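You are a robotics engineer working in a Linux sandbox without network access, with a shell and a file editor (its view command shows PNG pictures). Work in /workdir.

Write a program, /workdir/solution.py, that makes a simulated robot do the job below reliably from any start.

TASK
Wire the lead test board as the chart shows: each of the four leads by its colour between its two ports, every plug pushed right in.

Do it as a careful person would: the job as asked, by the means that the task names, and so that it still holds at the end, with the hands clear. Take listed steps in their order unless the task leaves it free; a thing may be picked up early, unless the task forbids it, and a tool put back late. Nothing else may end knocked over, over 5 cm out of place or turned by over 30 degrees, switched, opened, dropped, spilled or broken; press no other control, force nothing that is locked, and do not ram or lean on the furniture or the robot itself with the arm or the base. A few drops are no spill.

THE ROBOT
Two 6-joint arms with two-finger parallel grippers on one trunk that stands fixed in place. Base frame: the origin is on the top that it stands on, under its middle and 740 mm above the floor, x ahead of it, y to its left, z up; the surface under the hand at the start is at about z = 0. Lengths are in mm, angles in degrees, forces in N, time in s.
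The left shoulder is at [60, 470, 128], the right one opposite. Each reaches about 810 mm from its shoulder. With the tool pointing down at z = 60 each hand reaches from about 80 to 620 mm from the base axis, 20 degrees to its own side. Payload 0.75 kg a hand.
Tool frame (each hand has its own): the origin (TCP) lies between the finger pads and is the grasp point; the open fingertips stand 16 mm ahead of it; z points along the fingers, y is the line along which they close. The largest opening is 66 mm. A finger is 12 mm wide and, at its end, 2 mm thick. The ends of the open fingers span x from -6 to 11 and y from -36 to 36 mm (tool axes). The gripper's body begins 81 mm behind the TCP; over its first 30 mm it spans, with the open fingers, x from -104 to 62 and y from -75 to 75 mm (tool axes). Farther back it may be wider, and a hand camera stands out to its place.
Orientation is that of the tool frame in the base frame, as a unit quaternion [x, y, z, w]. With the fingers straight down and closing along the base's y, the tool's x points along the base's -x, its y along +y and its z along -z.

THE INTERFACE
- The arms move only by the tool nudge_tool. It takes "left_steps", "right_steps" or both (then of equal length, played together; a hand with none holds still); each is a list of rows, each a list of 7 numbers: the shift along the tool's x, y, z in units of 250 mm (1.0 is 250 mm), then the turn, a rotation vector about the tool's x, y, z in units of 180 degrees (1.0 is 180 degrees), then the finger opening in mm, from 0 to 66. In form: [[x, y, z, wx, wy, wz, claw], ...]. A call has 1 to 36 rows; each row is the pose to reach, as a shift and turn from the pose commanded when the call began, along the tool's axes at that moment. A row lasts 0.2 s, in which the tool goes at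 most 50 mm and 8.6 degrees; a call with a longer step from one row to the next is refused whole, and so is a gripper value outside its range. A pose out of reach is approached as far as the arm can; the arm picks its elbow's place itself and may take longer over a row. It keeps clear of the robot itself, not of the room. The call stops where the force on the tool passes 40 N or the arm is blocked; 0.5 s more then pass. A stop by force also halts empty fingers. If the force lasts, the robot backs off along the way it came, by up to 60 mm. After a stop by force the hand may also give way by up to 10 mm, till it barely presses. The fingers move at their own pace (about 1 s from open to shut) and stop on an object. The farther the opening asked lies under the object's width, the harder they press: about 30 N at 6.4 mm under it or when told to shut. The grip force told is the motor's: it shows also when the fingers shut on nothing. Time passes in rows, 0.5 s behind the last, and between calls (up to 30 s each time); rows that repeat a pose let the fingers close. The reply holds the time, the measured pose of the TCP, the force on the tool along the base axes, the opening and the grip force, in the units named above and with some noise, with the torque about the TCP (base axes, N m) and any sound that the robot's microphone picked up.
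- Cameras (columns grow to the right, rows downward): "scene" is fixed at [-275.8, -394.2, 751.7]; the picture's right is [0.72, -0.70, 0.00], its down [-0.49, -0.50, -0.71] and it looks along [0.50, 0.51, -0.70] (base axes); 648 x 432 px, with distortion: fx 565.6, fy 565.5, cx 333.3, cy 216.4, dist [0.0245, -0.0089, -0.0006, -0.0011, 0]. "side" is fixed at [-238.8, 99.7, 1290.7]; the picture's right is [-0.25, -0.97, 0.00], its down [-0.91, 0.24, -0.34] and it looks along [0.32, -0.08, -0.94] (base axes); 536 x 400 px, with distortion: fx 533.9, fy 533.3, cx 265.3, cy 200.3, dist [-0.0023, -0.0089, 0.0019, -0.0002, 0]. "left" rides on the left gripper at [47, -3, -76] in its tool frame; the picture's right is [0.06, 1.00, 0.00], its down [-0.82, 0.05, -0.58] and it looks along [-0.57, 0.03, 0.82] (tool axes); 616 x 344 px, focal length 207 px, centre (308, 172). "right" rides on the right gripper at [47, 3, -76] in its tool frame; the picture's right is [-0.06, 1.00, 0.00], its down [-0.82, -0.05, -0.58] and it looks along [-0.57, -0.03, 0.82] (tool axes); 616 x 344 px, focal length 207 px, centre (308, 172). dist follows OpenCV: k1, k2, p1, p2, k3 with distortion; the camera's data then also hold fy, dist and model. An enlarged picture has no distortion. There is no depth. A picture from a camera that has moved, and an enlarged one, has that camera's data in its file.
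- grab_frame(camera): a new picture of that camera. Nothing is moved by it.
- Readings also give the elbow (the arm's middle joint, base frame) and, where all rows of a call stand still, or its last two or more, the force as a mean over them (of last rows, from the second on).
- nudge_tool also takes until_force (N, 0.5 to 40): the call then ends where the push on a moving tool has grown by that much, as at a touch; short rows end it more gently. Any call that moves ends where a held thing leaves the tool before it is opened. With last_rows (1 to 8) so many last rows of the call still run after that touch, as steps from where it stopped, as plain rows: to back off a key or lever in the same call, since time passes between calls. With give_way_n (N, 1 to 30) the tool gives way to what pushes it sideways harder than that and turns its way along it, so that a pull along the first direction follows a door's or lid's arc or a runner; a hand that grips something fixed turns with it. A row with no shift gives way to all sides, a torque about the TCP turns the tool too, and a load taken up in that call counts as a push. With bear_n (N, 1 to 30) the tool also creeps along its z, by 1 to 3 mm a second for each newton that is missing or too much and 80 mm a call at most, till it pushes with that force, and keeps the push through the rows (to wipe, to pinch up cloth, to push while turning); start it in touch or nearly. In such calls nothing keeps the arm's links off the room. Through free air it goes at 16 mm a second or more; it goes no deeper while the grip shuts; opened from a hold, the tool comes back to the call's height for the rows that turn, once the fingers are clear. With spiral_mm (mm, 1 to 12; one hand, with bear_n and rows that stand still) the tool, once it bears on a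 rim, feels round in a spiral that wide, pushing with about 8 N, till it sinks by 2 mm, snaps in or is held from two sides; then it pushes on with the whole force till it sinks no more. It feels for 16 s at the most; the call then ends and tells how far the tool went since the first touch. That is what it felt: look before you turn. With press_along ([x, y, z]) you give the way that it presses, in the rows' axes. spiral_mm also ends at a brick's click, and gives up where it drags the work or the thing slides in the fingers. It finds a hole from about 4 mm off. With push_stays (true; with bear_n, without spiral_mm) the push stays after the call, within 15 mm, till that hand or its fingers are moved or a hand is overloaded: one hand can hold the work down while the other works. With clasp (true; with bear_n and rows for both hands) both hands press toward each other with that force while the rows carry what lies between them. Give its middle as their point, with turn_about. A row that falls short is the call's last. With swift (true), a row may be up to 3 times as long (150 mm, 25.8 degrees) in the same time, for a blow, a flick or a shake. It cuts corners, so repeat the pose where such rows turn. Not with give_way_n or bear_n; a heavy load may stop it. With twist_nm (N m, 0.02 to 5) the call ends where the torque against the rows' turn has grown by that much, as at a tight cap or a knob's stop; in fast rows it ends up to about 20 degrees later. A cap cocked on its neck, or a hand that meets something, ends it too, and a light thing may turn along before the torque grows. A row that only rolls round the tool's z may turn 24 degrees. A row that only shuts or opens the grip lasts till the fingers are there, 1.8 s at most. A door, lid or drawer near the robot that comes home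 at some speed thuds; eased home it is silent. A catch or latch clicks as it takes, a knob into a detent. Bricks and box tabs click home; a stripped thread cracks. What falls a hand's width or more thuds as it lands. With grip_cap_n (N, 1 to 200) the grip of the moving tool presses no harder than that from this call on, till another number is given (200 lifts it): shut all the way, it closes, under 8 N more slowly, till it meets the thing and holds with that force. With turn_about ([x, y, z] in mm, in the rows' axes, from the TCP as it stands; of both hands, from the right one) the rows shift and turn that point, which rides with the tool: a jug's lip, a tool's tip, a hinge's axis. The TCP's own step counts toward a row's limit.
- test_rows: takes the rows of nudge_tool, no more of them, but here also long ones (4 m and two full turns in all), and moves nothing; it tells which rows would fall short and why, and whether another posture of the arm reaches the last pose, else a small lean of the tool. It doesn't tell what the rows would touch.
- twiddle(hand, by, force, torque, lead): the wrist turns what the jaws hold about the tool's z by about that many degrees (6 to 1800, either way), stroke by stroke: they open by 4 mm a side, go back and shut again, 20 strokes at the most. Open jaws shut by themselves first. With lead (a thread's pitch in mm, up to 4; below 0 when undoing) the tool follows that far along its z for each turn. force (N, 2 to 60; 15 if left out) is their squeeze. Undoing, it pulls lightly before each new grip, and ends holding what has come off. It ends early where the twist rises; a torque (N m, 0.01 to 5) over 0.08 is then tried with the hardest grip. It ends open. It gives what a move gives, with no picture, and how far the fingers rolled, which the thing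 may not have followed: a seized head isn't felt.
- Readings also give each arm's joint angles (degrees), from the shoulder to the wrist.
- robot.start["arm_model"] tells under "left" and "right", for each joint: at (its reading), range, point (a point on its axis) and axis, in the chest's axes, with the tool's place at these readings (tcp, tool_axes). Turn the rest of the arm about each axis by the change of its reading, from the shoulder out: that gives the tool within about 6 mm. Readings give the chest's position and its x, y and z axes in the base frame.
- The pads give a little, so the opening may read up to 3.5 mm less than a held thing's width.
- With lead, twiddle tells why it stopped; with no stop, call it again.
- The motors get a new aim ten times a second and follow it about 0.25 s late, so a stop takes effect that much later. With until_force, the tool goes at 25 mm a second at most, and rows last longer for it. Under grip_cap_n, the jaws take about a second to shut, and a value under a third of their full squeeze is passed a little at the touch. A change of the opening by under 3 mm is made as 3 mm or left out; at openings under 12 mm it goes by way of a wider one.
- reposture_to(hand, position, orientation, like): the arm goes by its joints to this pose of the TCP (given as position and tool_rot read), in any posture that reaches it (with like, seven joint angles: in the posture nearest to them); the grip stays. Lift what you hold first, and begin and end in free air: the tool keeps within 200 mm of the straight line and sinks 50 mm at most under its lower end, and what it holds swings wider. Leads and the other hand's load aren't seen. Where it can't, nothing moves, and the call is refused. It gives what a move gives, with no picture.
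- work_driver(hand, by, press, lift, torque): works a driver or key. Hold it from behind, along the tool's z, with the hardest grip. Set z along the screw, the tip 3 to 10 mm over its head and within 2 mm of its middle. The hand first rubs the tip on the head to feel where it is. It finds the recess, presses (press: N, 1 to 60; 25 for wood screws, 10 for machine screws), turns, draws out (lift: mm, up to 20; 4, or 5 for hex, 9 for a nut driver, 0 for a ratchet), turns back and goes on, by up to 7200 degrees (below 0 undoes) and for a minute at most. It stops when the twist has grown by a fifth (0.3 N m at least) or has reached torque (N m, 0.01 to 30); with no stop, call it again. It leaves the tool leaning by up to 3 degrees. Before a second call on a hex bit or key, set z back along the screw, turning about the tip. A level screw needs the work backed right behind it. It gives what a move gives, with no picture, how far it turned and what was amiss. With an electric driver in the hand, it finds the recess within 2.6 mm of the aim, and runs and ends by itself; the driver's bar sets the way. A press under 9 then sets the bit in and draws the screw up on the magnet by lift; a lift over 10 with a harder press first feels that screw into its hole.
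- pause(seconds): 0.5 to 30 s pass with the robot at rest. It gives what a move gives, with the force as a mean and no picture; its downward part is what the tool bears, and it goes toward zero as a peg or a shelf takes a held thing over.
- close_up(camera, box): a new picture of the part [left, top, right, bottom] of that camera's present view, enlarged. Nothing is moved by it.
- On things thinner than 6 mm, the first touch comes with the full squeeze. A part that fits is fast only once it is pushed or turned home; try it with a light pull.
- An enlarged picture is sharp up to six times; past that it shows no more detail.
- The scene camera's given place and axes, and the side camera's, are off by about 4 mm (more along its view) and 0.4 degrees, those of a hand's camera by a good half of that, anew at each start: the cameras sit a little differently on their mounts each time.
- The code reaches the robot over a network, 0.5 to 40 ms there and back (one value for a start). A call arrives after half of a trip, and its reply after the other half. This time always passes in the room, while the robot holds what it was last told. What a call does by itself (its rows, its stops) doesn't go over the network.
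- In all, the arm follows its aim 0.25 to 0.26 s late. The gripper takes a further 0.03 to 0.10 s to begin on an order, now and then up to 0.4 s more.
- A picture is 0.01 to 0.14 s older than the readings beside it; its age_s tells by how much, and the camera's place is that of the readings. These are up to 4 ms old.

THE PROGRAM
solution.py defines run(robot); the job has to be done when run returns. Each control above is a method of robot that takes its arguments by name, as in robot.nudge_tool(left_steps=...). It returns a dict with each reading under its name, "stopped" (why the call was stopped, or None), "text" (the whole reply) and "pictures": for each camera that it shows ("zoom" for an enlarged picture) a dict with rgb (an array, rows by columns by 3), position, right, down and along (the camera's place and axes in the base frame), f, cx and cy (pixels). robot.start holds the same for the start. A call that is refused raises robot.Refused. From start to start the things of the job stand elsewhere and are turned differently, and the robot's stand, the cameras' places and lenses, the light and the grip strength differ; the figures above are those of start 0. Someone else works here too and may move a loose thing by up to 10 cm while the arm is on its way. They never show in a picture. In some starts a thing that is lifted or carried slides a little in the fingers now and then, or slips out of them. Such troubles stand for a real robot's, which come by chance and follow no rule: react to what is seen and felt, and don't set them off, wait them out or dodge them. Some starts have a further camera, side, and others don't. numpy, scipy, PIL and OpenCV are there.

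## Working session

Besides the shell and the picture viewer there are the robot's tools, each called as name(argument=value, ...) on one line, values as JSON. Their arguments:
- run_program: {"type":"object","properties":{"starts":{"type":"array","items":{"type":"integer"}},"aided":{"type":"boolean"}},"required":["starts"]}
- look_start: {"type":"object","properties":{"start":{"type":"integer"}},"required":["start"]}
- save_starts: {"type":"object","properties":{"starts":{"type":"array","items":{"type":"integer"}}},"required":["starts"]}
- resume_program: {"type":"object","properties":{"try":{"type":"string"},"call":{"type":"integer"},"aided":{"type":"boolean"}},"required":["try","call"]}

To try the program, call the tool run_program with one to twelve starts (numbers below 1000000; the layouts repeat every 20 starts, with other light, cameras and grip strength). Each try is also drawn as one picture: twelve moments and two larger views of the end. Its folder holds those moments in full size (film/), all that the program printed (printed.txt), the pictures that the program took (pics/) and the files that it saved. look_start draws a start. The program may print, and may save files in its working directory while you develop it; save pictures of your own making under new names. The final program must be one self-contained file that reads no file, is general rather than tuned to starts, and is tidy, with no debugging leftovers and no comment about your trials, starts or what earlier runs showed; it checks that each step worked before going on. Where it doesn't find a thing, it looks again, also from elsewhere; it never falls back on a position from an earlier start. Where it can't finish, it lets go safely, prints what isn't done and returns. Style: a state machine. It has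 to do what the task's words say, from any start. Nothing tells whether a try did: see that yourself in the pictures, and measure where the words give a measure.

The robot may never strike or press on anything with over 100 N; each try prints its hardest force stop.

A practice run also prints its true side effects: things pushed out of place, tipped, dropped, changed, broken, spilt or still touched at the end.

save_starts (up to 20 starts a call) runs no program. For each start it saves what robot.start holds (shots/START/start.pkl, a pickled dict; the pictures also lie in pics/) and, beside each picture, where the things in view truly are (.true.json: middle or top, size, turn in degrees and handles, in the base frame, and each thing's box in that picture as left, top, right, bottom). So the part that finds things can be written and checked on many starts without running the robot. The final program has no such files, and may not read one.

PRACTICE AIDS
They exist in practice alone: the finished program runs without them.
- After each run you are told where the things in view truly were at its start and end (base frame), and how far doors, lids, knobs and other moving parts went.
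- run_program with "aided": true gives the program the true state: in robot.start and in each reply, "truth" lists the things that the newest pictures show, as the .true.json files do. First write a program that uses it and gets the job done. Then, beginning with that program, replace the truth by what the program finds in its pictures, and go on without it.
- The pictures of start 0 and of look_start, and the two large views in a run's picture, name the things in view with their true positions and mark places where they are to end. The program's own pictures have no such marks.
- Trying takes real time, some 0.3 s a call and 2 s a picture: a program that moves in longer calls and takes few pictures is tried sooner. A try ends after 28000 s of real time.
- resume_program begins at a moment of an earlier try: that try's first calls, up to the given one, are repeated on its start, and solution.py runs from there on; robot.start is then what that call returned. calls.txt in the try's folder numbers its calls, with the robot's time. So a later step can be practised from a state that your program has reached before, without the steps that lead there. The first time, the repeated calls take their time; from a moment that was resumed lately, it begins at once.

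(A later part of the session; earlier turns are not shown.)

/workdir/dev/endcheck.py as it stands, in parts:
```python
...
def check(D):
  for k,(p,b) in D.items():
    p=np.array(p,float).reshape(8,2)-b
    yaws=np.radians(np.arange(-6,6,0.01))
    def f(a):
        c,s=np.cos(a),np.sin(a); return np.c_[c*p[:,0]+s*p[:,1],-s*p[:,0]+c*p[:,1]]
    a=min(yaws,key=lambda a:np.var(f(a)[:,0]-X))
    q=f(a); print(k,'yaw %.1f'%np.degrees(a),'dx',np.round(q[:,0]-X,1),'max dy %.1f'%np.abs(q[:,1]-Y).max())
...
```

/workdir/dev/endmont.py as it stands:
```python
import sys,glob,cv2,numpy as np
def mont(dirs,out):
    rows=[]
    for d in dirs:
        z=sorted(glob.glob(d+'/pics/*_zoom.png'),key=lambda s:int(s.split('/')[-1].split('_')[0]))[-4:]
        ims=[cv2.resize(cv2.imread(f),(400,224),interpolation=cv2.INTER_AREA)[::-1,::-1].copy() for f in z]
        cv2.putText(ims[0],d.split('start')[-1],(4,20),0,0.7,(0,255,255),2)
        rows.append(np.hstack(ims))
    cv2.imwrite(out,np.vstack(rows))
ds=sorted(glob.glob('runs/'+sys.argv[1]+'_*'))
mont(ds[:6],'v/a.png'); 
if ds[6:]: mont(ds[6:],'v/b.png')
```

```bash
cd /workdir/dev; python - <<'EOF'
from endcheck import check
check({
800:([298,126,289,281,292,227,309,-43,301,72,319,-208,315,-97,325,-262],[251,6]),
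801:([364,119,363,274,363,220,366,-51,364,65,368,-216,370,-105,372,-270],[311,1]),
802:([403,72,409,227,406,173,398,-98,402,18,394,-263,400,-152,395,-317],[345,-43]),
803:([418,232,418,386,418,332,418,62,418,177,419,-104,422,7,422,-157],[363,114]),
804:([422,84,427,239,425,185,419,-86,421,30,416,-251,421,-140,418,-305],[366,-32]),
805:([344,107,342,262,342,208,347,-63,345,53,350,-228,351,-117,353,-282],[291,-11]),
806:([402,61,406,216,404,162,398,-109,401,7,395,-273,400,-163,396,-328],[345,-55]),
807:([359,127,362,282,361,228,356,-43,358,73,354,-209,358,-98,356,-262],[302,10]),
808:([344,108,343,263,343,209,346,-62,344,54,348,-227,350,-116,352,-281],[291,-10]),
809:([416,76,419,231,418,177,415,-95,416,22,414,-259,418,-149,416,-313],[361,-41]),
810:([358,120,357,275,357,221,360,-50,358,66,362,-215,364,-104,366,-269],[305,2]),
811:([401,158,400,312,400,258,403,-13,401,104,405,-177,407,-67,408,-231],[348,40]),
})
EOF
cd ../runs; grep -il "stop" 038_start803/* 2>/dev/null; head -5 038_start803/calls.txt; ls 038_start803
```

```text
800 yaw 3.5 dx [-0.1 -0.7  0.   0.  -0.4 -0.4 -0.3 -0.3] max dy 0.6
801 yaw 0.6 dx [-0.  -0.3  0.1 -0.5 -0.6 -0.7 -0.1  0.2] max dy 0.6
802 yaw -1.7 dx [ 0.2  0.5  0.1 -0.3  0.8  0.4  0.4  0.4] max dy 0.5
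803 yaw 0.1 dx [0.9 0.1 1.  0.  0.8 0.4 1.  0.7] max dy 1.1
804 yaw -1.3 dx [-0.8 -0.2 -0.  -0.7 -0.7 -0.5 -0.6  0. ] max dy 0.4
805 yaw 0.9 dx [ 0.5 -0.1  0.1  0.3  0.7  0.3  0.4 -0.1] max dy 0.3
806 yaw -1.3 dx [-0.  -0.7 -0.4 -0.7  0.2 -0.2 -0.4 -0.5] max dy 1.4
807 yaw -1.0 dx [ 0.7 -0.   0.9  0.   0.6  0.5 -0.   0.8] max dy 1.2
808 yaw 0.6 dx [-0.  -0.3  0.1 -0.5 -0.6 -0.7 -0.1  0.2] max dy 0.6
809 yaw -0.6 dx [-0.5 -0.2  0.4 -0.3  0.  -0.   0.2 -0.1] max dy 0.8
810 yaw 0.6 dx [-0.  -0.3  0.1 -0.5 -0.6 -0.7 -0.1  0.2] max dy 0.6
811 yaw 0.6 dx [-0.1 -0.6 -0.2 -0.4 -0.7 -0.4  0.1 -0.6] max dy 0.8
038_start803/solution.py
1 0.0 s grab_frame
2 2.8 s close_up
3 5.4 s nudge_tool
4 5.4 s grab_frame
5 7.1 s nudge_tool
calls.txt
film
film.png
pics
printed.txt
solution.py
```

View /workdir/v/a.png

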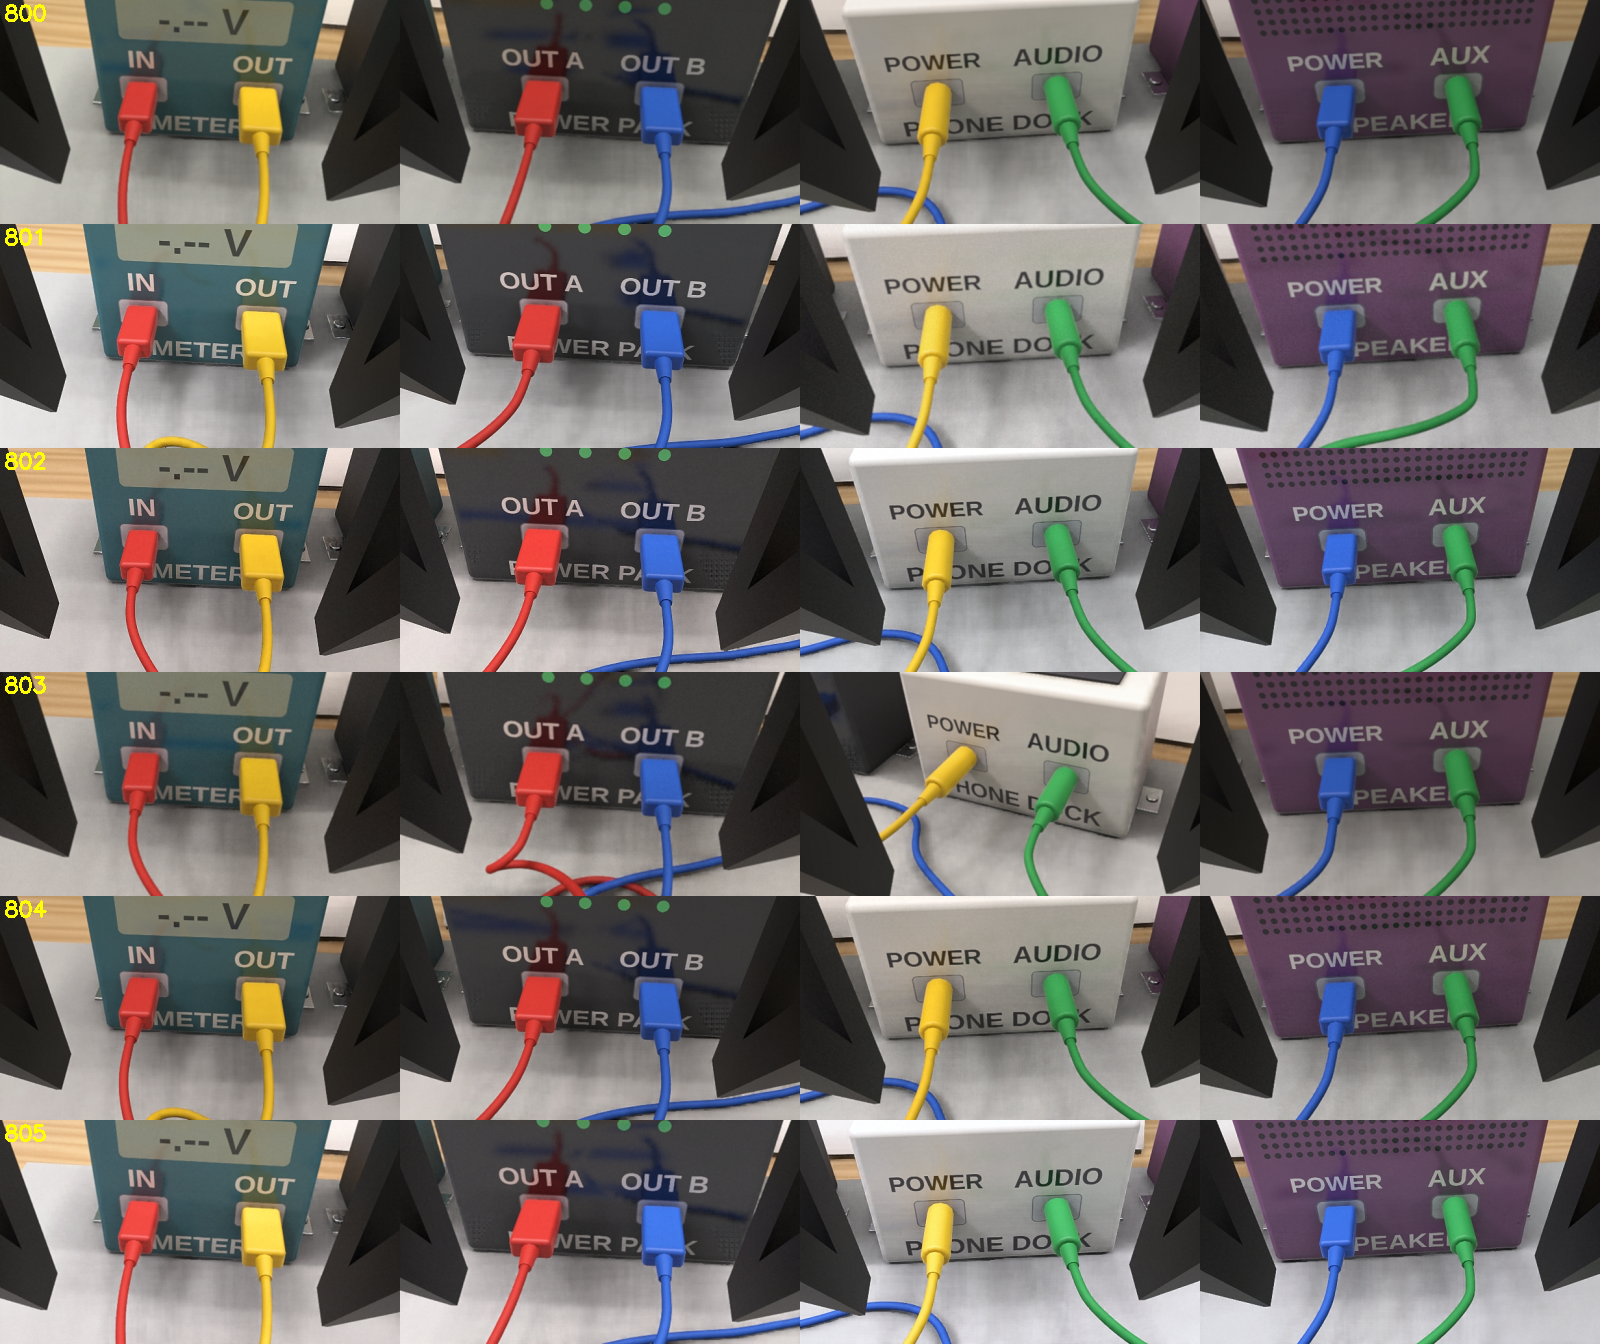

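View /workdir/v/b.png

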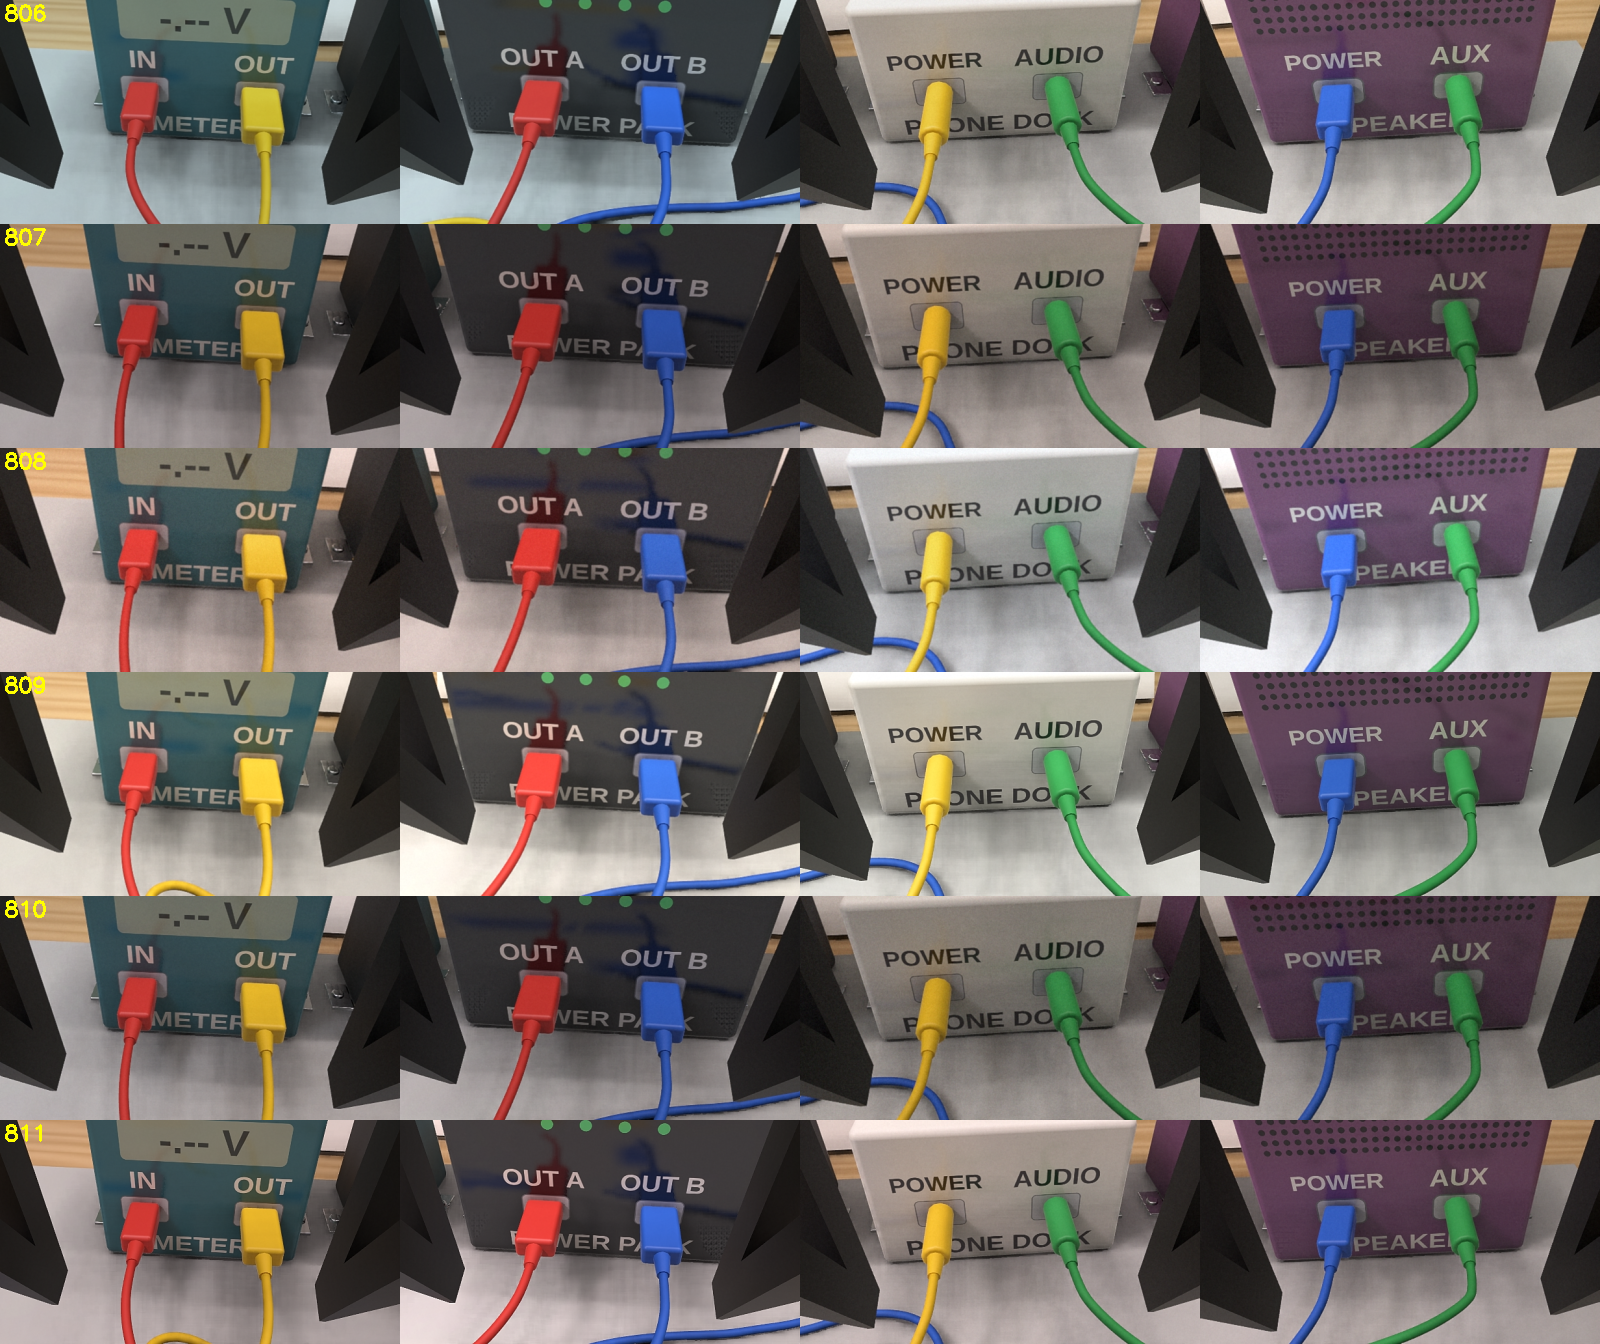

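run_program(starts=[812,813,814,815,816,817,818,819,9122,45678,333340,871265])

```text
start 812: the program ran to its end; ended at 515 s after 382 calls; force stops 0; side effects: none; picture: runs/039_start812/film.png
truly, at the start (base frame, mm): red lead middle [232.0, -114.0, 10.0]; red wide plug middle [210.0, 29.0, 13.0], turned 0.0 degrees; red narrow plug middle [254.0, 30.0, 13.0], turned 0.0 degrees; yellow lead middle [232.0, 314.0, 10.0]; yellow wide plug middle [210.0, 170.0, 13.0], turned -180.0 degrees; yellow barrel plug middle [254.0, 170.0, 14.0], turned -180.0 degrees; blue lead middle [328.0, 313.0, 10.0]; blue wide plug middle [306.0, 170.0, 13.0], turned -180.0 degrees; blue narrow plug middle [350.0, 169.0, 13.0], turned 180.0 degrees; green lead middle [328.0, -114.0, 10.0]; green jack plug middle [306.0, 32.0, 14.0], turned 0.0 degrees; green jack plug middle [350.0, 32.0, 14.0], turned 0.0 degrees; lead test board middle [340.0, 99.0, 69.0], turned -90.0 degrees; blue polishing cloth middle [409.0, 624.0, 18.0], its own corners [[349.0, 697.0, 9.0], [387.0, 615.0, 1.0], [396.0, 569.0, 4.0], [462.0, 704.0, 1.0]], 26% lying open; wiring chart middle [643.0, 148.0, 133.0], turned -91.0 degrees
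truly, at the end (base frame, mm): red lead middle [333.0, 234.0, 27.0]; red wide plug middle [395.0, 217.0, 40.0], turned -90.0 degrees; red narrow plug middle [396.0, 371.0, 40.0], turned -90.0 degrees; yellow lead middle [326.0, 223.0, 23.0]; yellow wide plug middle [395.0, 317.0, 40.0], turned -90.0 degrees; yellow barrel plug middle [396.0, 47.0, 40.0], turned -90.0 degrees; blue lead middle [352.0, 70.0, 23.0]; blue wide plug middle [395.0, 162.0, 40.0], turned -89.0 degrees; blue narrow plug middle [396.0, -119.0, 40.0], turned -90.0 degrees; green lead middle [323.0, -131.0, 21.0]; green jack plug middle [399.0, -8.0, 40.0], turned -90.0 degrees; green jack plug middle [399.0, -172.0, 40.0], turned -90.0 degrees; blue polishing cloth middle [409.0, 624.0, 18.0], its own corners [[349.0, 697.0, 9.0], [387.0, 615.0, 1.0], [396.0, 569.0, 4.0], [462.0, 704.0, 1.0]], 26% lying open; purple t-shirt middle [468.0, -468.0, 44.0], its own corners (two of the hem, then the upper outer ends) [[562.0, -460.0, 4.0], [458.0, -487.0, 2.0], [549.0, -339.0, 12.0], [537.0, -527.0, 1.0]], the middle of its top edge [358.0, -436.0, 4.0], 12% lying open; lead test board middle [341.0, 99.0, 69.0], turned -90.0 degrees
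All eight plugs are in as the chart shows.

start 813: the program ran to its end; ended at 540 s after 412 calls; force stops 0; side effects: none; picture: runs/039_start813/film.png
truly, at the start (base frame, mm): red lead middle [212.0, -239.0, 10.0]; red wide plug middle [195.0, -95.0, 13.0], turned -2.0 degrees; red narrow plug middle [239.0, -96.0, 13.0], turned -2.0 degrees; yellow lead middle [227.0, 189.0, 10.0]; yellow wide plug middle [200.0, 46.0, 13.0], turned 178.0 degrees; yellow barrel plug middle [244.0, 44.0, 14.0], turned 178.0 degrees; blue lead middle [323.0, 185.0, 10.0]; blue wide plug middle [296.0, 43.0, 13.0], turned 178.0 degrees; blue narrow plug middle [340.0, 40.0, 13.0], turned 178.0 degrees; green lead middle [308.0, -242.0, 10.0]; green jack plug middle [291.0, -95.0, 14.0], turned -2.0 degrees; green jack plug middle [335.0, -97.0, 14.0], turned -2.0 degrees; lead test board middle [328.0, -29.0, 69.0], turned -92.0 degrees; wiring chart middle [636.0, -59.0, 133.0], turned -89.0 degrees; blue polishing cloth middle [408.0, 474.0, 18.0], its own corners [[349.0, 547.0, 9.0], [387.0, 465.0, 1.0], [396.0, 419.0, 4.0], [462.0, 554.0, 1.0]], 26% lying open; purple t-shirt middle [469.0, -617.0, 44.0], its own corners (two of the hem, then the upper outer ends) [[562.0, -609.0, 4.0], [458.0, -636.0, 2.0], [549.0, -489.0, 12.0], [537.0, -677.0, 1.0]], the middle of its top edge [358.0, -586.0, 4.0], 12% lying open
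truly, at the end (base frame, mm): red lead middle [303.0, 116.0, 22.0]; red wide plug middle [387.0, 86.0, 41.0], turned -92.0 degrees; red narrow plug middle [393.0, 241.0, 40.0], turned -92.0 degrees; yellow lead middle [322.0, 88.0, 23.0]; yellow wide plug middle [391.0, 187.0, 40.0], turned -92.0 degrees; yellow barrel plug middle [381.0, -84.0, 40.0], turned -92.0 degrees; blue lead middle [334.0, -65.0, 20.0]; blue wide plug middle [385.0, 32.0, 40.0], turned -93.0 degrees; blue narrow plug middle [376.0, -248.0, 40.0], turned -95.0 degrees; green lead middle [302.0, -258.0, 23.0]; green jack plug middle [383.0, -138.0, 40.0], turned -92.0 degrees; green jack plug middle [377.0, -303.0, 40.0], turned -92.0 degrees; blue polishing cloth middle [408.0, 474.0, 18.0], its own corners [[349.0, 547.0, 9.0], [387.0, 465.0, 1.0], [396.0, 419.0, 4.0], [462.0, 554.0, 1.0]], 26% lying open; lead test board middle [328.0, -29.0, 69.0], turned -92.0 degrees; purple t-shirt middle [469.0, -617.0, 44.0], its own corners (two of the hem, then the upper outer ends) [[562.0, -609.0, 4.0], [458.0, -636.0, 2.0], [549.0, -489.0, 12.0], [537.0, -677.0, 1.0]], the middle of its top edge [358.0, -586.0, 4.0], 12% lying open
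All eight plugs are in as the chart shows.

start 814: the program ran to its end; ended at 533 s after 402 calls; force stops 0; side effects: none; picture: runs/039_start814/film.png
truly, at the start (base frame, mm): red lead middle [219.0, -221.0, 10.0]; red wide plug middle [197.0, -78.0, 13.0], turned 0.0 degrees; red narrow plug middle [241.0, -77.0, 13.0], turned 0.0 degrees; yellow lead middle [218.0, 208.0, 10.0]; yellow wide plug middle [196.0, 63.0, 13.0], turned -180.0 degrees; yellow barrel plug middle [240.0, 63.0, 14.0], turned -180.0 degrees; blue lead middle [314.0, 207.0, 10.0]; blue wide plug middle [292.0, 64.0, 13.0], turned -180.0 degrees; blue narrow plug middle [336.0, 63.0, 13.0], turned -180.0 degrees; green lead middle [315.0, -221.0, 10.0]; green jack plug middle [293.0, -74.0, 14.0], turned 0.0 degrees; green jack plug middle [337.0, -74.0, 14.0], turned 0.0 degrees; lead test board middle [327.0, -7.0, 69.0], turned -90.0 degrees; wiring chart middle [629.0, -5.0, 133.0], turned -85.0 degrees; blue polishing cloth middle [409.0, 524.0, 18.0], its own corners [[349.0, 597.0, 9.0], [387.0, 515.0, 1.0], [396.0, 469.0, 4.0], [462.0, 604.0, 1.0]], 26% lying open
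truly, at the end (base frame, mm): red lead middle [297.0, 134.0, 21.0]; red wide plug middle [382.0, 111.0, 41.0], turned -90.0 degrees; red narrow plug middle [382.0, 266.0, 40.0], turned -90.0 degrees; yellow lead middle [309.0, 110.0, 26.0]; yellow wide plug middle [381.0, 211.0, 40.0], turned -90.0 degrees; yellow barrel plug middle [382.0, -59.0, 40.0], turned -90.0 degrees; blue lead middle [332.0, -45.0, 20.0]; blue wide plug middle [382.0, 57.0, 40.0], turned -90.0 degrees; blue narrow plug middle [383.0, -225.0, 40.0], turned -90.0 degrees; green lead middle [311.0, -238.0, 23.0]; green jack plug middle [386.0, -114.0, 40.0], turned -89.0 degrees; green jack plug middle [386.0, -278.0, 40.0], turned -90.0 degrees; blue polishing cloth middle [409.0, 524.0, 18.0], its own corners [[349.0, 597.0, 9.0], [387.0, 515.0, 1.0], [396.0, 469.0, 4.0], [462.0, 604.0, 1.0]], 26% lying open; purple t-shirt middle [468.0, -568.0, 44.0], its own corners (two of the hem, then the upper outer ends) [[562.0, -560.0, 4.0], [458.0, -587.0, 2.0], [549.0, -439.0, 12.0], [537.0, -627.0, 1.0]], the middle of its top edge [358.0, -536.0, 4.0], 12% lying open; lead test board middle [327.0, -7.0, 69.0], turned -90.0 degrees
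All eight plugs are in as the chart shows.

start 815: the program ran to its end; ended at 569 s after 423 calls; force stops 0; side effects: none; picture: runs/039_start815/film.png
truly, at the start (base frame, mm): red lead middle [246.0, -213.0, 10.0]; red wide plug middle [223.0, -70.0, 13.0], turned 0.0 degrees; red narrow plug middle [267.0, -69.0, 13.0], turned 0.0 degrees; yellow lead middle [244.0, 215.0, 10.0]; yellow wide plug middle [223.0, 71.0, 13.0], turned -180.0 degrees; yellow barrel plug middle [267.0, 71.0, 14.0], turned -180.0 degrees; blue lead middle [340.0, 215.0, 10.0]; blue wide plug middle [319.0, 72.0, 13.0], turned -180.0 degrees; blue narrow plug middle [363.0, 71.0, 13.0], turned -180.0 degrees; green lead middle [342.0, -213.0, 10.0]; green jack plug middle [319.0, -66.0, 14.0], turned 0.0 degrees; green jack plug middle [363.0, -66.0, 14.0], turned 0.0 degrees; lead test board middle [353.0, 1.0, 69.0], turned -90.0 degrees; wiring chart middle [635.0, 50.0, 133.0], turned -93.0 degrees; blue polishing cloth middle [408.0, 524.0, 18.0], its own corners [[349.0, 597.0, 9.0], [387.0, 515.0, 1.0], [396.0, 469.0, 4.0], [462.0, 604.0, 1.0]], 26% lying open
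truly, at the end (base frame, mm): red lead middle [330.0, 142.0, 21.0]; red wide plug middle [408.0, 118.0, 41.0], turned -90.0 degrees; red narrow plug middle [408.0, 273.0, 40.0], turned -90.0 degrees; yellow lead middle [343.0, 120.0, 23.0]; yellow wide plug middle [408.0, 219.0, 40.0], turned -89.0 degrees; yellow barrel plug middle [409.0, -52.0, 40.0], turned -90.0 degrees; blue lead middle [358.0, -34.0, 20.0]; blue wide plug middle [408.0, 65.0, 40.0], turned -90.0 degrees; blue narrow plug middle [410.0, -216.0, 40.0], turned -91.0 degrees; green lead middle [334.0, -229.0, 22.0]; green jack plug middle [412.0, -106.0, 40.0], turned -89.0 degrees; green jack plug middle [413.0, -270.0, 40.0], turned -90.0 degrees; blue polishing cloth middle [408.0, 524.0, 18.0], its own corners [[349.0, 597.0, 9.0], [387.0, 515.0, 1.0], [396.0, 469.0, 4.0], [462.0, 604.0, 1.0]], 26% lying open; purple t-shirt middle [469.0, -567.0, 44.0], its own corners (two of the hem, then the upper outer ends) [[562.0, -559.0, 4.0], [458.0, -586.0, 2.0], [549.0, -439.0, 12.0], [537.0, -627.0, 1.0]], the middle of its top edge [358.0, -536.0, 4.0], 12% lying open; lead test board middle [354.0, 1.0, 69.0], turned -90.0 degrees; wiring chart middle [635.0, 50.0, 133.0], turned -93.0 degrees
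All eight plugs are in as the chart shows.

start 816: the program ran to its end; ended at 571 s after 429 calls; force stops 0; side effects: none; picture: runs/039_start816/film.png
truly, at the start (base frame, mm): red lead middle [208.0, -227.0, 10.0]; red wide plug middle [181.0, -85.0, 13.0], turned 2.0 degrees; red narrow plug middle [225.0, -82.0, 13.0], turned 2.0 degrees; yellow lead middle [191.0, 201.0, 10.0]; yellow wide plug middle [175.0, 56.0, 13.0], turned -178.0 degrees; yellow barrel plug middle [219.0, 58.0, 14.0], turned -178.0 degrees; blue lead middle [288.0, 204.0, 10.0]; blue wide plug middle [271.0, 60.0, 13.0], turned -178.0 degrees; blue narrow plug middle [315.0, 61.0, 13.0], turned -178.0 degrees; green lead middle [304.0, -223.0, 10.0]; green jack plug middle [276.0, -78.0, 14.0], turned 2.0 degrees; green jack plug middle [320.0, -76.0, 14.0], turned 2.0 degrees; lead test board middle [308.0, -9.0, 69.0], turned -88.0 degrees; wiring chart middle [594.0, 44.0, 133.0], turned -89.0 degrees; blue polishing cloth middle [358.0, 524.0, 18.0], its own corners [[299.0, 597.0, 9.0], [337.0, 515.0, 1.0], [346.0, 469.0, 4.0], [412.0, 604.0, 1.0]], 26% lying open
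truly, at the end (base frame, mm): red lead middle [225.0, 183.0, 22.0]; red wide plug middle [359.0, 110.0, 40.0], turned -88.0 degrees; red narrow plug middle [353.0, 264.0, 40.0], turned -87.0 degrees; yellow lead middle [283.0, 114.0, 30.0]; yellow wide plug middle [355.0, 211.0, 40.0], turned -88.0 degrees; yellow barrel plug middle [365.0, -60.0, 40.0], turned -89.0 degrees; blue lead middle [314.0, -47.0, 20.0]; blue wide plug middle [361.0, 56.0, 40.0], turned -88.0 degrees; blue narrow plug middle [372.0, -225.0, 40.0], turned -88.0 degrees; green lead middle [301.0, -240.0, 22.0]; green jack plug middle [371.0, -114.0, 40.0], turned -87.0 degrees; green jack plug middle [377.0, -279.0, 40.0], turned -88.0 degrees; blue polishing cloth middle [358.0, 524.0, 18.0], its own corners [[299.0, 597.0, 9.0], [337.0, 515.0, 1.0], [346.0, 469.0, 4.0], [412.0, 604.0, 1.0]], 26% lying open; purple t-shirt middle [419.0, -567.0, 44.0], its own corners (two of the hem, then the upper outer ends) [[512.0, -559.0, 4.0], [408.0, -586.0, 2.0], [499.0, -439.0, 12.0], [487.0, -627.0, 1.0]], the middle of its top edge [308.0, -536.0, 4.0], 12% lying open; lead test board middle [309.0, -10.0, 69.0], turned -88.0 degrees
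All eight plugs are in as the chart shows.

start 817: the program ran to its end; ended at 539 s after 408 calls; force stops 0; side effects: none; picture: runs/039_start817/film.png
truly, at the start (base frame, mm): red lead middle [254.0, -158.0, 10.0]; red wide plug middle [230.0, -15.0, 13.0], turned 1.0 degrees; red narrow plug middle [274.0, -14.0, 13.0], turned 1.0 degrees; yellow lead middle [248.0, 270.0, 10.0]; yellow wide plug middle [228.0, 126.0, 13.0], turned -179.0 degrees; yellow barrel plug middle [272.0, 126.0, 14.0], turned -179.0 degrees; blue lead middle [344.0, 270.0, 10.0]; blue wide plug middle [324.0, 127.0, 13.0], turned -179.0 degrees; blue narrow plug middle [368.0, 127.0, 13.0], turned -179.0 degrees; green lead middle [350.0, -157.0, 10.0]; green jack plug middle [326.0, -11.0, 14.0], turned 1.0 degrees; green jack plug middle [370.0, -10.0, 14.0], turned 1.0 degrees; lead test board middle [359.0, 57.0, 69.0], turned -89.0 degrees; wiring chart middle [644.0, 78.0, 133.0], turned -92.0 degrees
truly, at the end (base frame, mm): red lead middle [351.0, 191.0, 27.0]; red wide plug middle [414.0, 175.0, 40.0], turned -89.0 degrees; red narrow plug middle [412.0, 330.0, 40.0], turned -89.0 degrees; yellow lead middle [343.0, 180.0, 23.0]; yellow wide plug middle [412.0, 276.0, 40.0], turned -90.0 degrees; yellow barrel plug middle [416.0, 5.0, 40.0], turned -90.0 degrees; blue lead middle [374.0, 28.0, 22.0]; blue wide plug middle [414.0, 121.0, 40.0], turned -89.0 degrees; blue narrow plug middle [418.0, -160.0, 40.0], turned -89.0 degrees; green lead middle [346.0, -174.0, 21.0]; green jack plug middle [420.0, -49.0, 40.0], turned -89.0 degrees; green jack plug middle [422.0, -214.0, 40.0], turned -90.0 degrees; blue polishing cloth middle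 [408.0, 574.0, 18.0], its own corners [[349.0, 647.0, 9.0], [387.0, 565.0, 1.0], [396.0, 519.0, 4.0], [462.0, 654.0, 1.0]], 26% lying open; purple t-shirt middle [468.0, -517.0, 44.0], its own corners (two of the hem, then the upper outer ends) [[562.0, -509.0, 4.0], [458.0, -536.0, 2.0], [549.0, -389.0, 12.0], [537.0, -577.0, 1.0]], the middle of its top edge [358.0, -486.0, 4.0], 12% lying open; lead test board middle [360.0, 57.0, 69.0], turned -89.0 degrees
All eight plugs are in as the chart shows.

start 818: the program ran to its end; ended at 599 s after 471 calls; force stops 0; side effects: none; picture: runs/039_start818/film.png
truly, at the start (base frame, mm): red lead middle [259.0, -211.0, 10.0]; red wide plug middle [234.0, -69.0, 13.0], turned 1.0 degrees; red narrow plug middle [278.0, -67.0, 13.0], turned 1.0 degrees; yellow lead middle [250.0, 217.0, 10.0]; yellow wide plug middle [231.0, 72.0, 13.0], turned -179.0 degrees; yellow barrel plug middle [275.0, 73.0, 14.0], turned -179.0 degrees; blue lead middle [346.0, 218.0, 10.0]; blue wide plug middle [327.0, 74.0, 13.0], turned -179.0 degrees; blue narrow plug middle [371.0, 74.0, 13.0], turned -179.0 degrees; green lead middle [355.0, -209.0, 10.0]; green jack plug middle [330.0, -63.0, 14.0], turned 1.0 degrees; green jack plug middle [374.0, -62.0, 14.0], turned 1.0 degrees; lead test board middle [362.0, 5.0, 69.0], turned -89.0 degrees; wiring chart middle [646.0, 1.0, 133.0], turned -88.0 degrees; blue polishing cloth middle [408.0, 524.0, 18.0], its own corners [[349.0, 597.0, 9.0], [387.0, 515.0, 1.0], [396.0, 469.0, 4.0], [462.0, 604.0, 1.0]], 26% lying open
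truly, at the end (base frame, mm): red lead middle [322.0, 158.0, 22.0]; red wide plug middle [415.0, 123.0, 41.0], turned -89.0 degrees; red narrow plug middle [413.0, 278.0, 40.0], turned -89.0 degrees; yellow lead middle [350.0, 123.0, 22.0]; yellow wide plug middle [413.0, 224.0, 40.0], turned -89.0 degrees; yellow barrel plug middle [419.0, -47.0, 40.0], turned -90.0 degrees; blue lead middle [371.0, -31.0, 20.0]; blue wide plug middle [416.0, 69.0, 40.0], turned -90.0 degrees; blue narrow plug middle [423.0, -212.0, 40.0], turned -89.0 degrees; green lead middle [351.0, -227.0, 22.0]; green jack plug middle [423.0, -101.0, 40.0], turned -88.0 degrees; green jack plug middle [426.0, -266.0, 40.0], turned -89.0 degrees; blue polishing cloth middle [408.0, 524.0, 18.0], its own corners [[349.0, 597.0, 9.0], [387.0, 515.0, 1.0], [396.0, 469.0, 4.0], [462.0, 604.0, 1.0]], 26% lying open; purple t-shirt middle [469.0, -567.0, 44.0], its own corners (two of the hem, then the upper outer ends) [[562.0, -559.0, 4.0], [458.0, -586.0, 2.0], [549.0, -439.0, 12.0], [537.0, -627.0, 1.0]], the middle of its top edge [358.0, -536.0, 4.0], 12% lying open; lead test board middle [363.0, 5.0, 69.0], turned -89.0 degrees
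All eight plugs are in as the chart shows.

start 819: the program ran to its end; ended at 621 s after 489 calls; force stops 0; side effects: none; picture: runs/039_start819/film.png
truly, at the start (base frame, mm): red lead middle [188.0, -216.0, 10.0]; red wide plug middle [165.0, -73.0, 13.0], turned 0.0 degrees; red narrow plug middle [209.0, -71.0, 13.0], turned 0.0 degrees; yellow lead middle [185.0, 213.0, 10.0]; yellow wide plug middle [164.0, 69.0, 13.0], turned -180.0 degrees; yellow barrel plug middle [208.0, 69.0, 14.0], turned -180.0 degrees; blue lead middle [281.0, 213.0, 10.0]; blue wide plug middle [260.0, 69.0, 13.0], turned -180.0 degrees; blue narrow plug middle [304.0, 69.0, 13.0], turned -180.0 degrees; green lead middle [284.0, -215.0, 10.0]; green jack plug middle [261.0, -68.0, 14.0], turned 0.0 degrees; green jack plug middle [305.0, -68.0, 14.0], turned 0.0 degrees; lead test board middle [294.0, -1.0, 69.0], turned -90.0 degrees; wiring chart middle [593.0, 2.0, 133.0], turned -89.0 degrees; blue polishing cloth middle [359.0, 524.0, 18.0], its own corners [[299.0, 597.0, 9.0], [337.0, 515.0, 1.0], [346.0, 469.0, 4.0], [412.0, 604.0, 1.0]], 26% lying open
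truly, at the end (base frame, mm): red lead middle [256.0, 152.0, 21.0]; red wide plug middle [349.0, 116.0, 40.0], turned -90.0 degrees; red narrow plug middle [349.0, 271.0, 40.0], turned -90.0 degrees; yellow lead middle [283.0, 113.0, 21.0]; yellow wide plug middle [348.0, 217.0, 40.0], turned -88.0 degrees; yellow barrel plug middle [350.0, -53.0, 40.0], turned -90.0 degrees; blue lead middle [309.0, -40.0, 20.0]; blue wide plug middle [349.0, 63.0, 40.0], turned -90.0 degrees; blue narrow plug middle [352.0, -219.0, 40.0], turned -90.0 degrees; green lead middle [276.0, -231.0, 22.0]; green jack plug middle [354.0, -108.0, 40.0], turned -89.0 degrees; green jack plug middle [355.0, -272.0, 40.0], turned -90.0 degrees; blue polishing cloth middle [359.0, 524.0, 18.0], its own corners [[299.0, 597.0, 9.0], [337.0, 515.0, 1.0], [346.0, 469.0, 4.0], [412.0, 604.0, 1.0]], 26% lying open; purple t-shirt middle [418.0, -568.0, 44.0], its own corners (two of the hem, then the upper outer ends) [[512.0, -560.0, 4.0], [408.0, -587.0, 2.0], [499.0, -439.0, 12.0], [487.0, -627.0, 1.0]], the middle of its top edge [308.0, -536.0, 4.0], 12% lying open; lead test board middle [295.0, -1.0, 69.0], turned -90.0 degrees
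All eight plugs are in as the chart shows.

start 9122: the program ran to its end; ended at 551 s after 416 calls; force stops 0; side effects: none; picture: runs/039_start9122/film.png
truly, at the start (base frame, mm): red lead middle [230.0, -254.0, 10.0]; red wide plug middle [213.0, -110.0, 13.0], turned -2.0 degrees; red narrow plug middle [257.0, -110.0, 13.0], turned -2.0 degrees; yellow lead middle [243.0, 174.0, 10.0]; yellow wide plug middle [217.0, 31.0, 13.0], turned 178.0 degrees; yellow barrel plug middle [261.0, 29.0, 14.0], turned 178.0 degrees; blue lead middle [339.0, 171.0, 10.0]; blue wide plug middle [313.0, 28.0, 13.0], turned 178.0 degrees; blue narrow plug middle [357.0, 26.0, 13.0], turned 178.0 degrees; green lead middle [326.0, -257.0, 10.0]; green jack plug middle [309.0, -109.0, 14.0], turned -2.0 degrees; green jack plug middle [353.0, -111.0, 14.0], turned -2.0 degrees; lead test board middle [345.0, -43.0, 69.0], turned -92.0 degrees; wiring chart middle [632.0, 4.0, 133.0], turned -92.0 degrees
truly, at the end (base frame, mm): red lead middle [312.0, 106.0, 20.0]; red wide plug middle [403.0, 72.0, 40.0], turned -92.0 degrees; red narrow plug middle [409.0, 227.0, 40.0], turned -92.0 degrees; yellow lead middle [332.0, 74.0, 26.0]; yellow wide plug middle [406.0, 173.0, 40.0], turned -92.0 degrees; yellow barrel plug middle [398.0, -98.0, 40.0], turned -92.0 degrees; blue lead middle [348.0, -80.0, 20.0]; blue wide plug middle [402.0, 18.0, 40.0], turned -92.0 degrees; blue narrow plug middle [394.0, -263.0, 40.0], turned -92.0 degrees; green lead middle [320.0, -272.0, 22.0]; green jack plug middle [400.0, -152.0, 40.0], turned -91.0 degrees; green jack plug middle [395.0, -317.0, 40.0], turned -92.0 degrees; blue polishing cloth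 middle [409.0, 474.0, 18.0], its own corners [[349.0, 547.0, 9.0], [387.0, 465.0, 1.0], [396.0, 419.0, 4.0], [462.0, 554.0, 1.0]], 26% lying open; purple t-shirt middle [468.0, -618.0, 44.0], its own corners (two of the hem, then the upper outer ends) [[562.0, -610.0, 4.0], [458.0, -637.0, 2.0], [549.0, -489.0, 12.0], [537.0, -677.0, 1.0]], the middle of its top edge [358.0, -586.0, 4.0], 12% lying open; lead test board middle [345.0, -43.0, 69.0], turned -92.0 degrees; wiring chart middle [632.0, 4.0, 133.0], turned -92.0 degrees
All eight plugs are in as the chart shows.

start 45678: the program ran to its end; ended at 565 s after 441 calls; force stops 0; side effects: none; picture: runs/039_start45678/film.png
truly, at the start (base frame, mm): red lead middle [259.0, -211.0, 10.0]; red wide plug middle [234.0, -69.0, 13.0], turned 1.0 degrees; red narrow plug middle [278.0, -67.0, 13.0], turned 1.0 degrees; yellow lead middle [250.0, 217.0, 10.0]; yellow wide plug middle [231.0, 72.0, 13.0], turned -179.0 degrees; yellow barrel plug middle [275.0, 73.0, 14.0], turned -179.0 degrees; blue lead middle [346.0, 218.0, 10.0]; blue wide plug middle [327.0, 74.0, 13.0], turned -179.0 degrees; blue narrow plug middle [371.0, 74.0, 13.0], turned -179.0 degrees; green lead middle [355.0, -209.0, 10.0]; green jack plug middle [330.0, -63.0, 14.0], turned 1.0 degrees; green jack plug middle [374.0, -62.0, 14.0], turned 1.0 degrees; lead test board middle [362.0, 5.0, 69.0], turned -89.0 degrees; wiring chart middle [646.0, 1.0, 133.0], turned -88.0 degrees
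truly, at the end (base frame, mm): red lead middle [325.0, 153.0, 21.0]; red wide plug middle [415.0, 123.0, 41.0], turned -89.0 degrees; red narrow plug middle [413.0, 278.0, 40.0], turned -89.0 degrees; yellow lead middle [345.0, 121.0, 25.0]; yellow wide plug middle [413.0, 224.0, 40.0], turned -88.0 degrees; yellow barrel plug middle [419.0, -47.0, 40.0], turned -89.0 degrees; blue lead middle [373.0, -32.0, 20.0]; blue wide plug middle [417.0, 69.0, 40.0], turned -89.0 degrees; blue narrow plug middle [423.0, -212.0, 40.0], turned -89.0 degrees; green lead middle [350.0, -225.0, 22.0]; green jack plug middle [423.0, -101.0, 40.0], turned -88.0 degrees; green jack plug middle [427.0, -266.0, 40.0], turned -89.0 degrees; blue polishing cloth middle [408.0, 524.0, 18.0], its own corners [[349.0, 597.0, 9.0], [387.0, 515.0, 1.0], [396.0, 469.0, 4.0], [462.0, 604.0, 1.0]], 26% lying open; purple t-shirt middle [469.0, -567.0, 44.0], its own corners (two of the hem, then the upper outer ends) [[562.0, -559.0, 4.0], [458.0, -586.0, 2.0], [549.0, -439.0, 12.0], [537.0, -627.0, 1.0]], the middle of its top edge [358.0, -536.0, 4.0], 12% lying open; lead test board middle [363.0, 5.0, 69.0], turned -89.0 degrees
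All eight plugs are in as the chart shows.

start 333340: the program ran to its end; ended at 523 s after 395 calls; force stops 0; side effects: none; picture: runs/039_start333340/film.png
truly, at the start (base frame, mm): red lead middle [155.0, -214.0, 10.0]; red wide plug middle [124.0, -73.0, 13.0], turned 4.0 degrees; red narrow plug middle [168.0, -69.0, 13.0], turned 3.0 degrees; yellow lead middle [129.0, 213.0, 10.0]; yellow wide plug middle [116.0, 68.0, 13.0], turned -176.0 degrees; yellow barrel plug middle [160.0, 71.0, 14.0], turned -176.0 degrees; blue lead middle [225.0, 218.0, 10.0]; blue wide plug middle [212.0, 74.0, 13.0], turned -176.0 degrees; blue narrow plug middle [256.0, 76.0, 13.0], turned -177.0 degrees; green lead middle [251.0, -208.0, 10.0]; green jack plug middle [220.0, -63.0, 14.0], turned 4.0 degrees; green jack plug middle [264.0, -61.0, 14.0], turned 4.0 degrees; lead test board middle [250.0, 6.0, 69.0], turned -86.0 degrees; wiring chart middle [544.0, 55.0, 133.0], turned -91.0 degrees; blue polishing cloth middle [309.0, 524.0, 18.0], its own corners [[249.0, 597.0, 9.0], [287.0, 515.0, 1.0], [296.0, 469.0, 4.0], [362.0, 604.0, 1.0]], 26% lying open
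truly, at the end (base frame, mm): red lead middle [158.0, 189.0, 29.0]; red wide plug middle [298.0, 126.0, 41.0], turned 94.0 degrees; red narrow plug middle [289.0, 281.0, 40.0], turned -86.0 degrees; yellow lead middle [222.0, 130.0, 31.0]; yellow wide plug middle [292.0, 227.0, 40.0], turned -87.0 degrees; yellow barrel plug middle [308.0, -44.0, 40.0], turned -87.0 degrees; blue lead middle [258.0, -31.0, 20.0]; blue wide plug middle [301.0, 72.0, 40.0], turned -86.0 degrees; blue narrow plug middle [319.0, -208.0, 40.0], turned -88.0 degrees; green lead middle [246.0, -223.0, 22.0]; green jack plug middle [315.0, -98.0, 40.0], turned -86.0 degrees; green jack plug middle [325.0, -262.0, 40.0], turned -87.0 degrees; blue polishing cloth middle [309.0, 524.0, 18.0], its own corners [[249.0, 597.0, 9.0], [287.0, 515.0, 1.0], [296.0, 469.0, 4.0], [362.0, 604.0, 1.0]], 26% lying open; purple t-shirt middle [368.0, -568.0, 44.0], its own corners (two of the hem, then the upper outer ends) [[462.0, -560.0, 4.0], [358.0, -587.0, 2.0], [449.0, -439.0, 12.0], [437.0, -627.0, 1.0]], the middle of its top edge [258.0, -536.0, 4.0], 12% lying open; lead test board middle [251.0, 6.0, 69.0], turned -86.0 degrees
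All eight plugs are in as the chart shows.

start 871265: the program ran to its end; ended at 577 s after 454 calls; force stops 0; side effects: none; picture: runs/039_start871265/film.png
truly, at the start (base frame, mm): red lead middle [186.0, -227.0, 10.0]; red wide plug middle [161.0, -84.0, 13.0], turned 1.0 degrees; red narrow plug middle [205.0, -82.0, 13.0], turned 1.0 degrees; yellow lead middle [179.0, 202.0, 10.0]; yellow wide plug middle [159.0, 57.0, 13.0], turned -179.0 degrees; yellow barrel plug middle [203.0, 58.0, 14.0], turned -179.0 degrees; blue lead middle [275.0, 202.0, 10.0]; blue wide plug middle [255.0, 59.0, 13.0], turned -179.0 degrees; blue narrow plug middle [299.0, 59.0, 13.0], turned -179.0 degrees; green lead middle [282.0, -225.0, 10.0]; green jack plug middle [257.0, -79.0, 14.0], turned 1.0 degrees; green jack plug middle [301.0, -78.0, 14.0], turned 1.0 degrees; lead test board middle [290.0, -11.0, 69.0], turned -89.0 degrees; wiring chart middle [580.0, 6.0, 133.0], turned -92.0 degrees
truly, at the end (base frame, mm): red lead middle [213.0, 184.0, 22.0]; red wide plug middle [344.0, 107.0, 41.0], turned -89.0 degrees; red narrow plug middle [342.0, 262.0, 40.0], turned -89.0 degrees; yellow lead middle [269.0, 113.0, 30.0]; yellow wide plug middle [343.0, 207.0, 40.0], turned -89.0 degrees; yellow barrel plug middle [347.0, -63.0, 40.0], turned -89.0 degrees; blue lead middle [295.0, -49.0, 20.0]; blue wide plug middle [345.0, 53.0, 40.0], turned -89.0 degrees; blue narrow plug middle [350.0, -228.0, 40.0], turned -90.0 degrees; green lead middle [277.0, -241.0, 22.0]; green jack plug middle [351.0, -118.0, 40.0], turned -88.0 degrees; green jack plug middle [354.0, -282.0, 40.0], turned -89.0 degrees; blue polishing cloth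 middle [358.0, 524.0, 18.0], its own corners [[299.0, 597.0, 9.0], [337.0, 515.0, 1.0], [346.0, 469.0, 4.0], [412.0, 604.0, 1.0]], 26% lying open; purple t-shirt middle [419.0, -567.0, 44.0], its own corners (two of the hem, then the upper outer ends) [[512.0, -559.0, 4.0], [408.0, -586.0, 2.0], [499.0, -439.0, 12.0], [487.0, -627.0, 1.0]], the middle of its top edge [308.0, -536.0, 4.0], 12% lying open; lead test board middle [292.0, -11.0, 69.0], turned -89.0 degrees
All eight plugs are in as the chart shows.
```

```bash
cd /workdir; md5sum solution.py; cat dev/allzoom.py; python dev/allzoom.py 038_start810 0 9999 v/c.png
```

```text
27feb7ecdba3a2e1ad15958937b91714  solution.py
import sys,glob,cv2,numpy as np
d=glob.glob('runs/'+sys.argv[1]+'*')[0]; lo,hi=(int(sys.argv[2]),int(sys.argv[3])) if len(sys.argv)>3 else (0,9999)
z=[(int(f.split('/')[-1].split('_')[0]),f) for f in glob.glob(d+'/pics/*_zoom.png')]
z=sorted(x for x in z if lo<=x[0]<=hi); ims=[]
for n,f in z:
    im=cv2.resize(cv2.imread(f),(176,98),interpolation=cv2.INTER_AREA)[::-1,::-1].copy(); cv2.putText(im,str(n),(2,13),0,0.45,(0,255,255),1); ims.append(im)
while len(ims)%10: ims.append(ims[0]*0)
cv2.imwrite(sys.argv[4] if len(sys.argv)>4 else 'v/a.png',np.vstack([np.hstack(ims[i:i+10]) for i in range(0,len(ims),10)]))
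```

```bash
cd /workdir/dev; python - <<'EOF'
from endcheck import check
check({
812:([395,217,396,371,395,317,396,47,395,162,396,-119,399,-8,399,-172],[341,99]),
813:([387,86,393,241,391,187,381,-84,385,32,376,-248,383,-138,377,-303],[328,-29]),
814:([382,111,382,266,381,211,382,-59,382,57,383,-225,386,-114,386,-278],[327,-7]),
815:([408,118,408,273,408,219,409,-52,408,65,410,-216,412,-106,413,-270],[354,1]),
816:([359,110,353,264,355,211,365,-60,361,56,372,-225,371,-114,377,-279],[309,-10]),
817:([414,175,412,330,412,276,416,5,414,121,418,-160,420,-49,422,-214],[360,57]),
818:([415,123,413,278,413,224,419,-47,416,69,423,-212,423,-101,426,-266],[363,5]),
819:([349,116,349,271,348,217,350,-53,349,63,352,-219,354,-108,355,-272],[295,-1]),
9122:([403,72,409,227,406,173,398,-98,402,18,394,-263,400,-152,395,-317],[345,-43]),
45678:([415,123,413,278,413,224,419,-47,417,69,423,-212,423,-101,427,-266],[363,5]),
333340:([298,126,289,281,292,227,308,-44,301,72,319,-208,315,-98,325,-262],[251,6]),
871265:([344,107,342,262,343,207,347,-63,345,53,350,-228,351,-118,354,-282],[292,-11]),
})
EOF
cd ..; python dev/endmont.py 039
```

```text
812 yaw 0.0 dx [-0.2 -0.1 -0.1  0.1 -0.3 -0.5  0.  -0.1] max dy 1.2
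813 yaw -2.0 dx [0.6 0.1 1.  0.  0.5 0.4 0.9 0.7] max dy 1.0
814 yaw 0.1 dx [ 1.   0.3  0.2 -0.   0.8  0.2  0.9  0.5] max dy 1.1
815 yaw 0.2 dx [ 0.1 -0.4  0.5 -0.1 -0.1 -0.1 -0.3  0.2] max dy 1.0
816 yaw 2.2 dx [ 0.2 -0.9  0.1 -0.8  0.2 -0.5  0.1 -0.2] max dy 1.0
817 yaw 0.7 dx [ 1.2  0.1  0.4  0.4  0.5 -0.   0.8  0.7] max dy 0.5
818 yaw 1.1 dx [ 0.   0.1  0.   0.1 -0.   0.4 -0.  -0.3] max dy 0.3
819 yaw 0.4 dx [ 0.5  0.5  0.1 -0.2  0.1  0.3  0.4  0.3] max dy 0.8
9122 yaw -1.7 dx [ 0.2  0.5  0.1 -0.3  0.8  0.4  0.4  0.4] max dy 0.5
45678 yaw 1.2 dx [ 0.1  0.3  0.2  0.   1.   0.2 -0.1  0.5] max dy 0.4
333340 yaw 3.5 dx [-0.1 -0.7  0.  -1.  -0.4 -0.4 -0.3 -0.3] max dy 0.7
871265 yaw 0.9 dx [-0.5 -1.   0.1 -0.7 -0.3 -0.7 -0.6 -0.2] max dy 1.1
```

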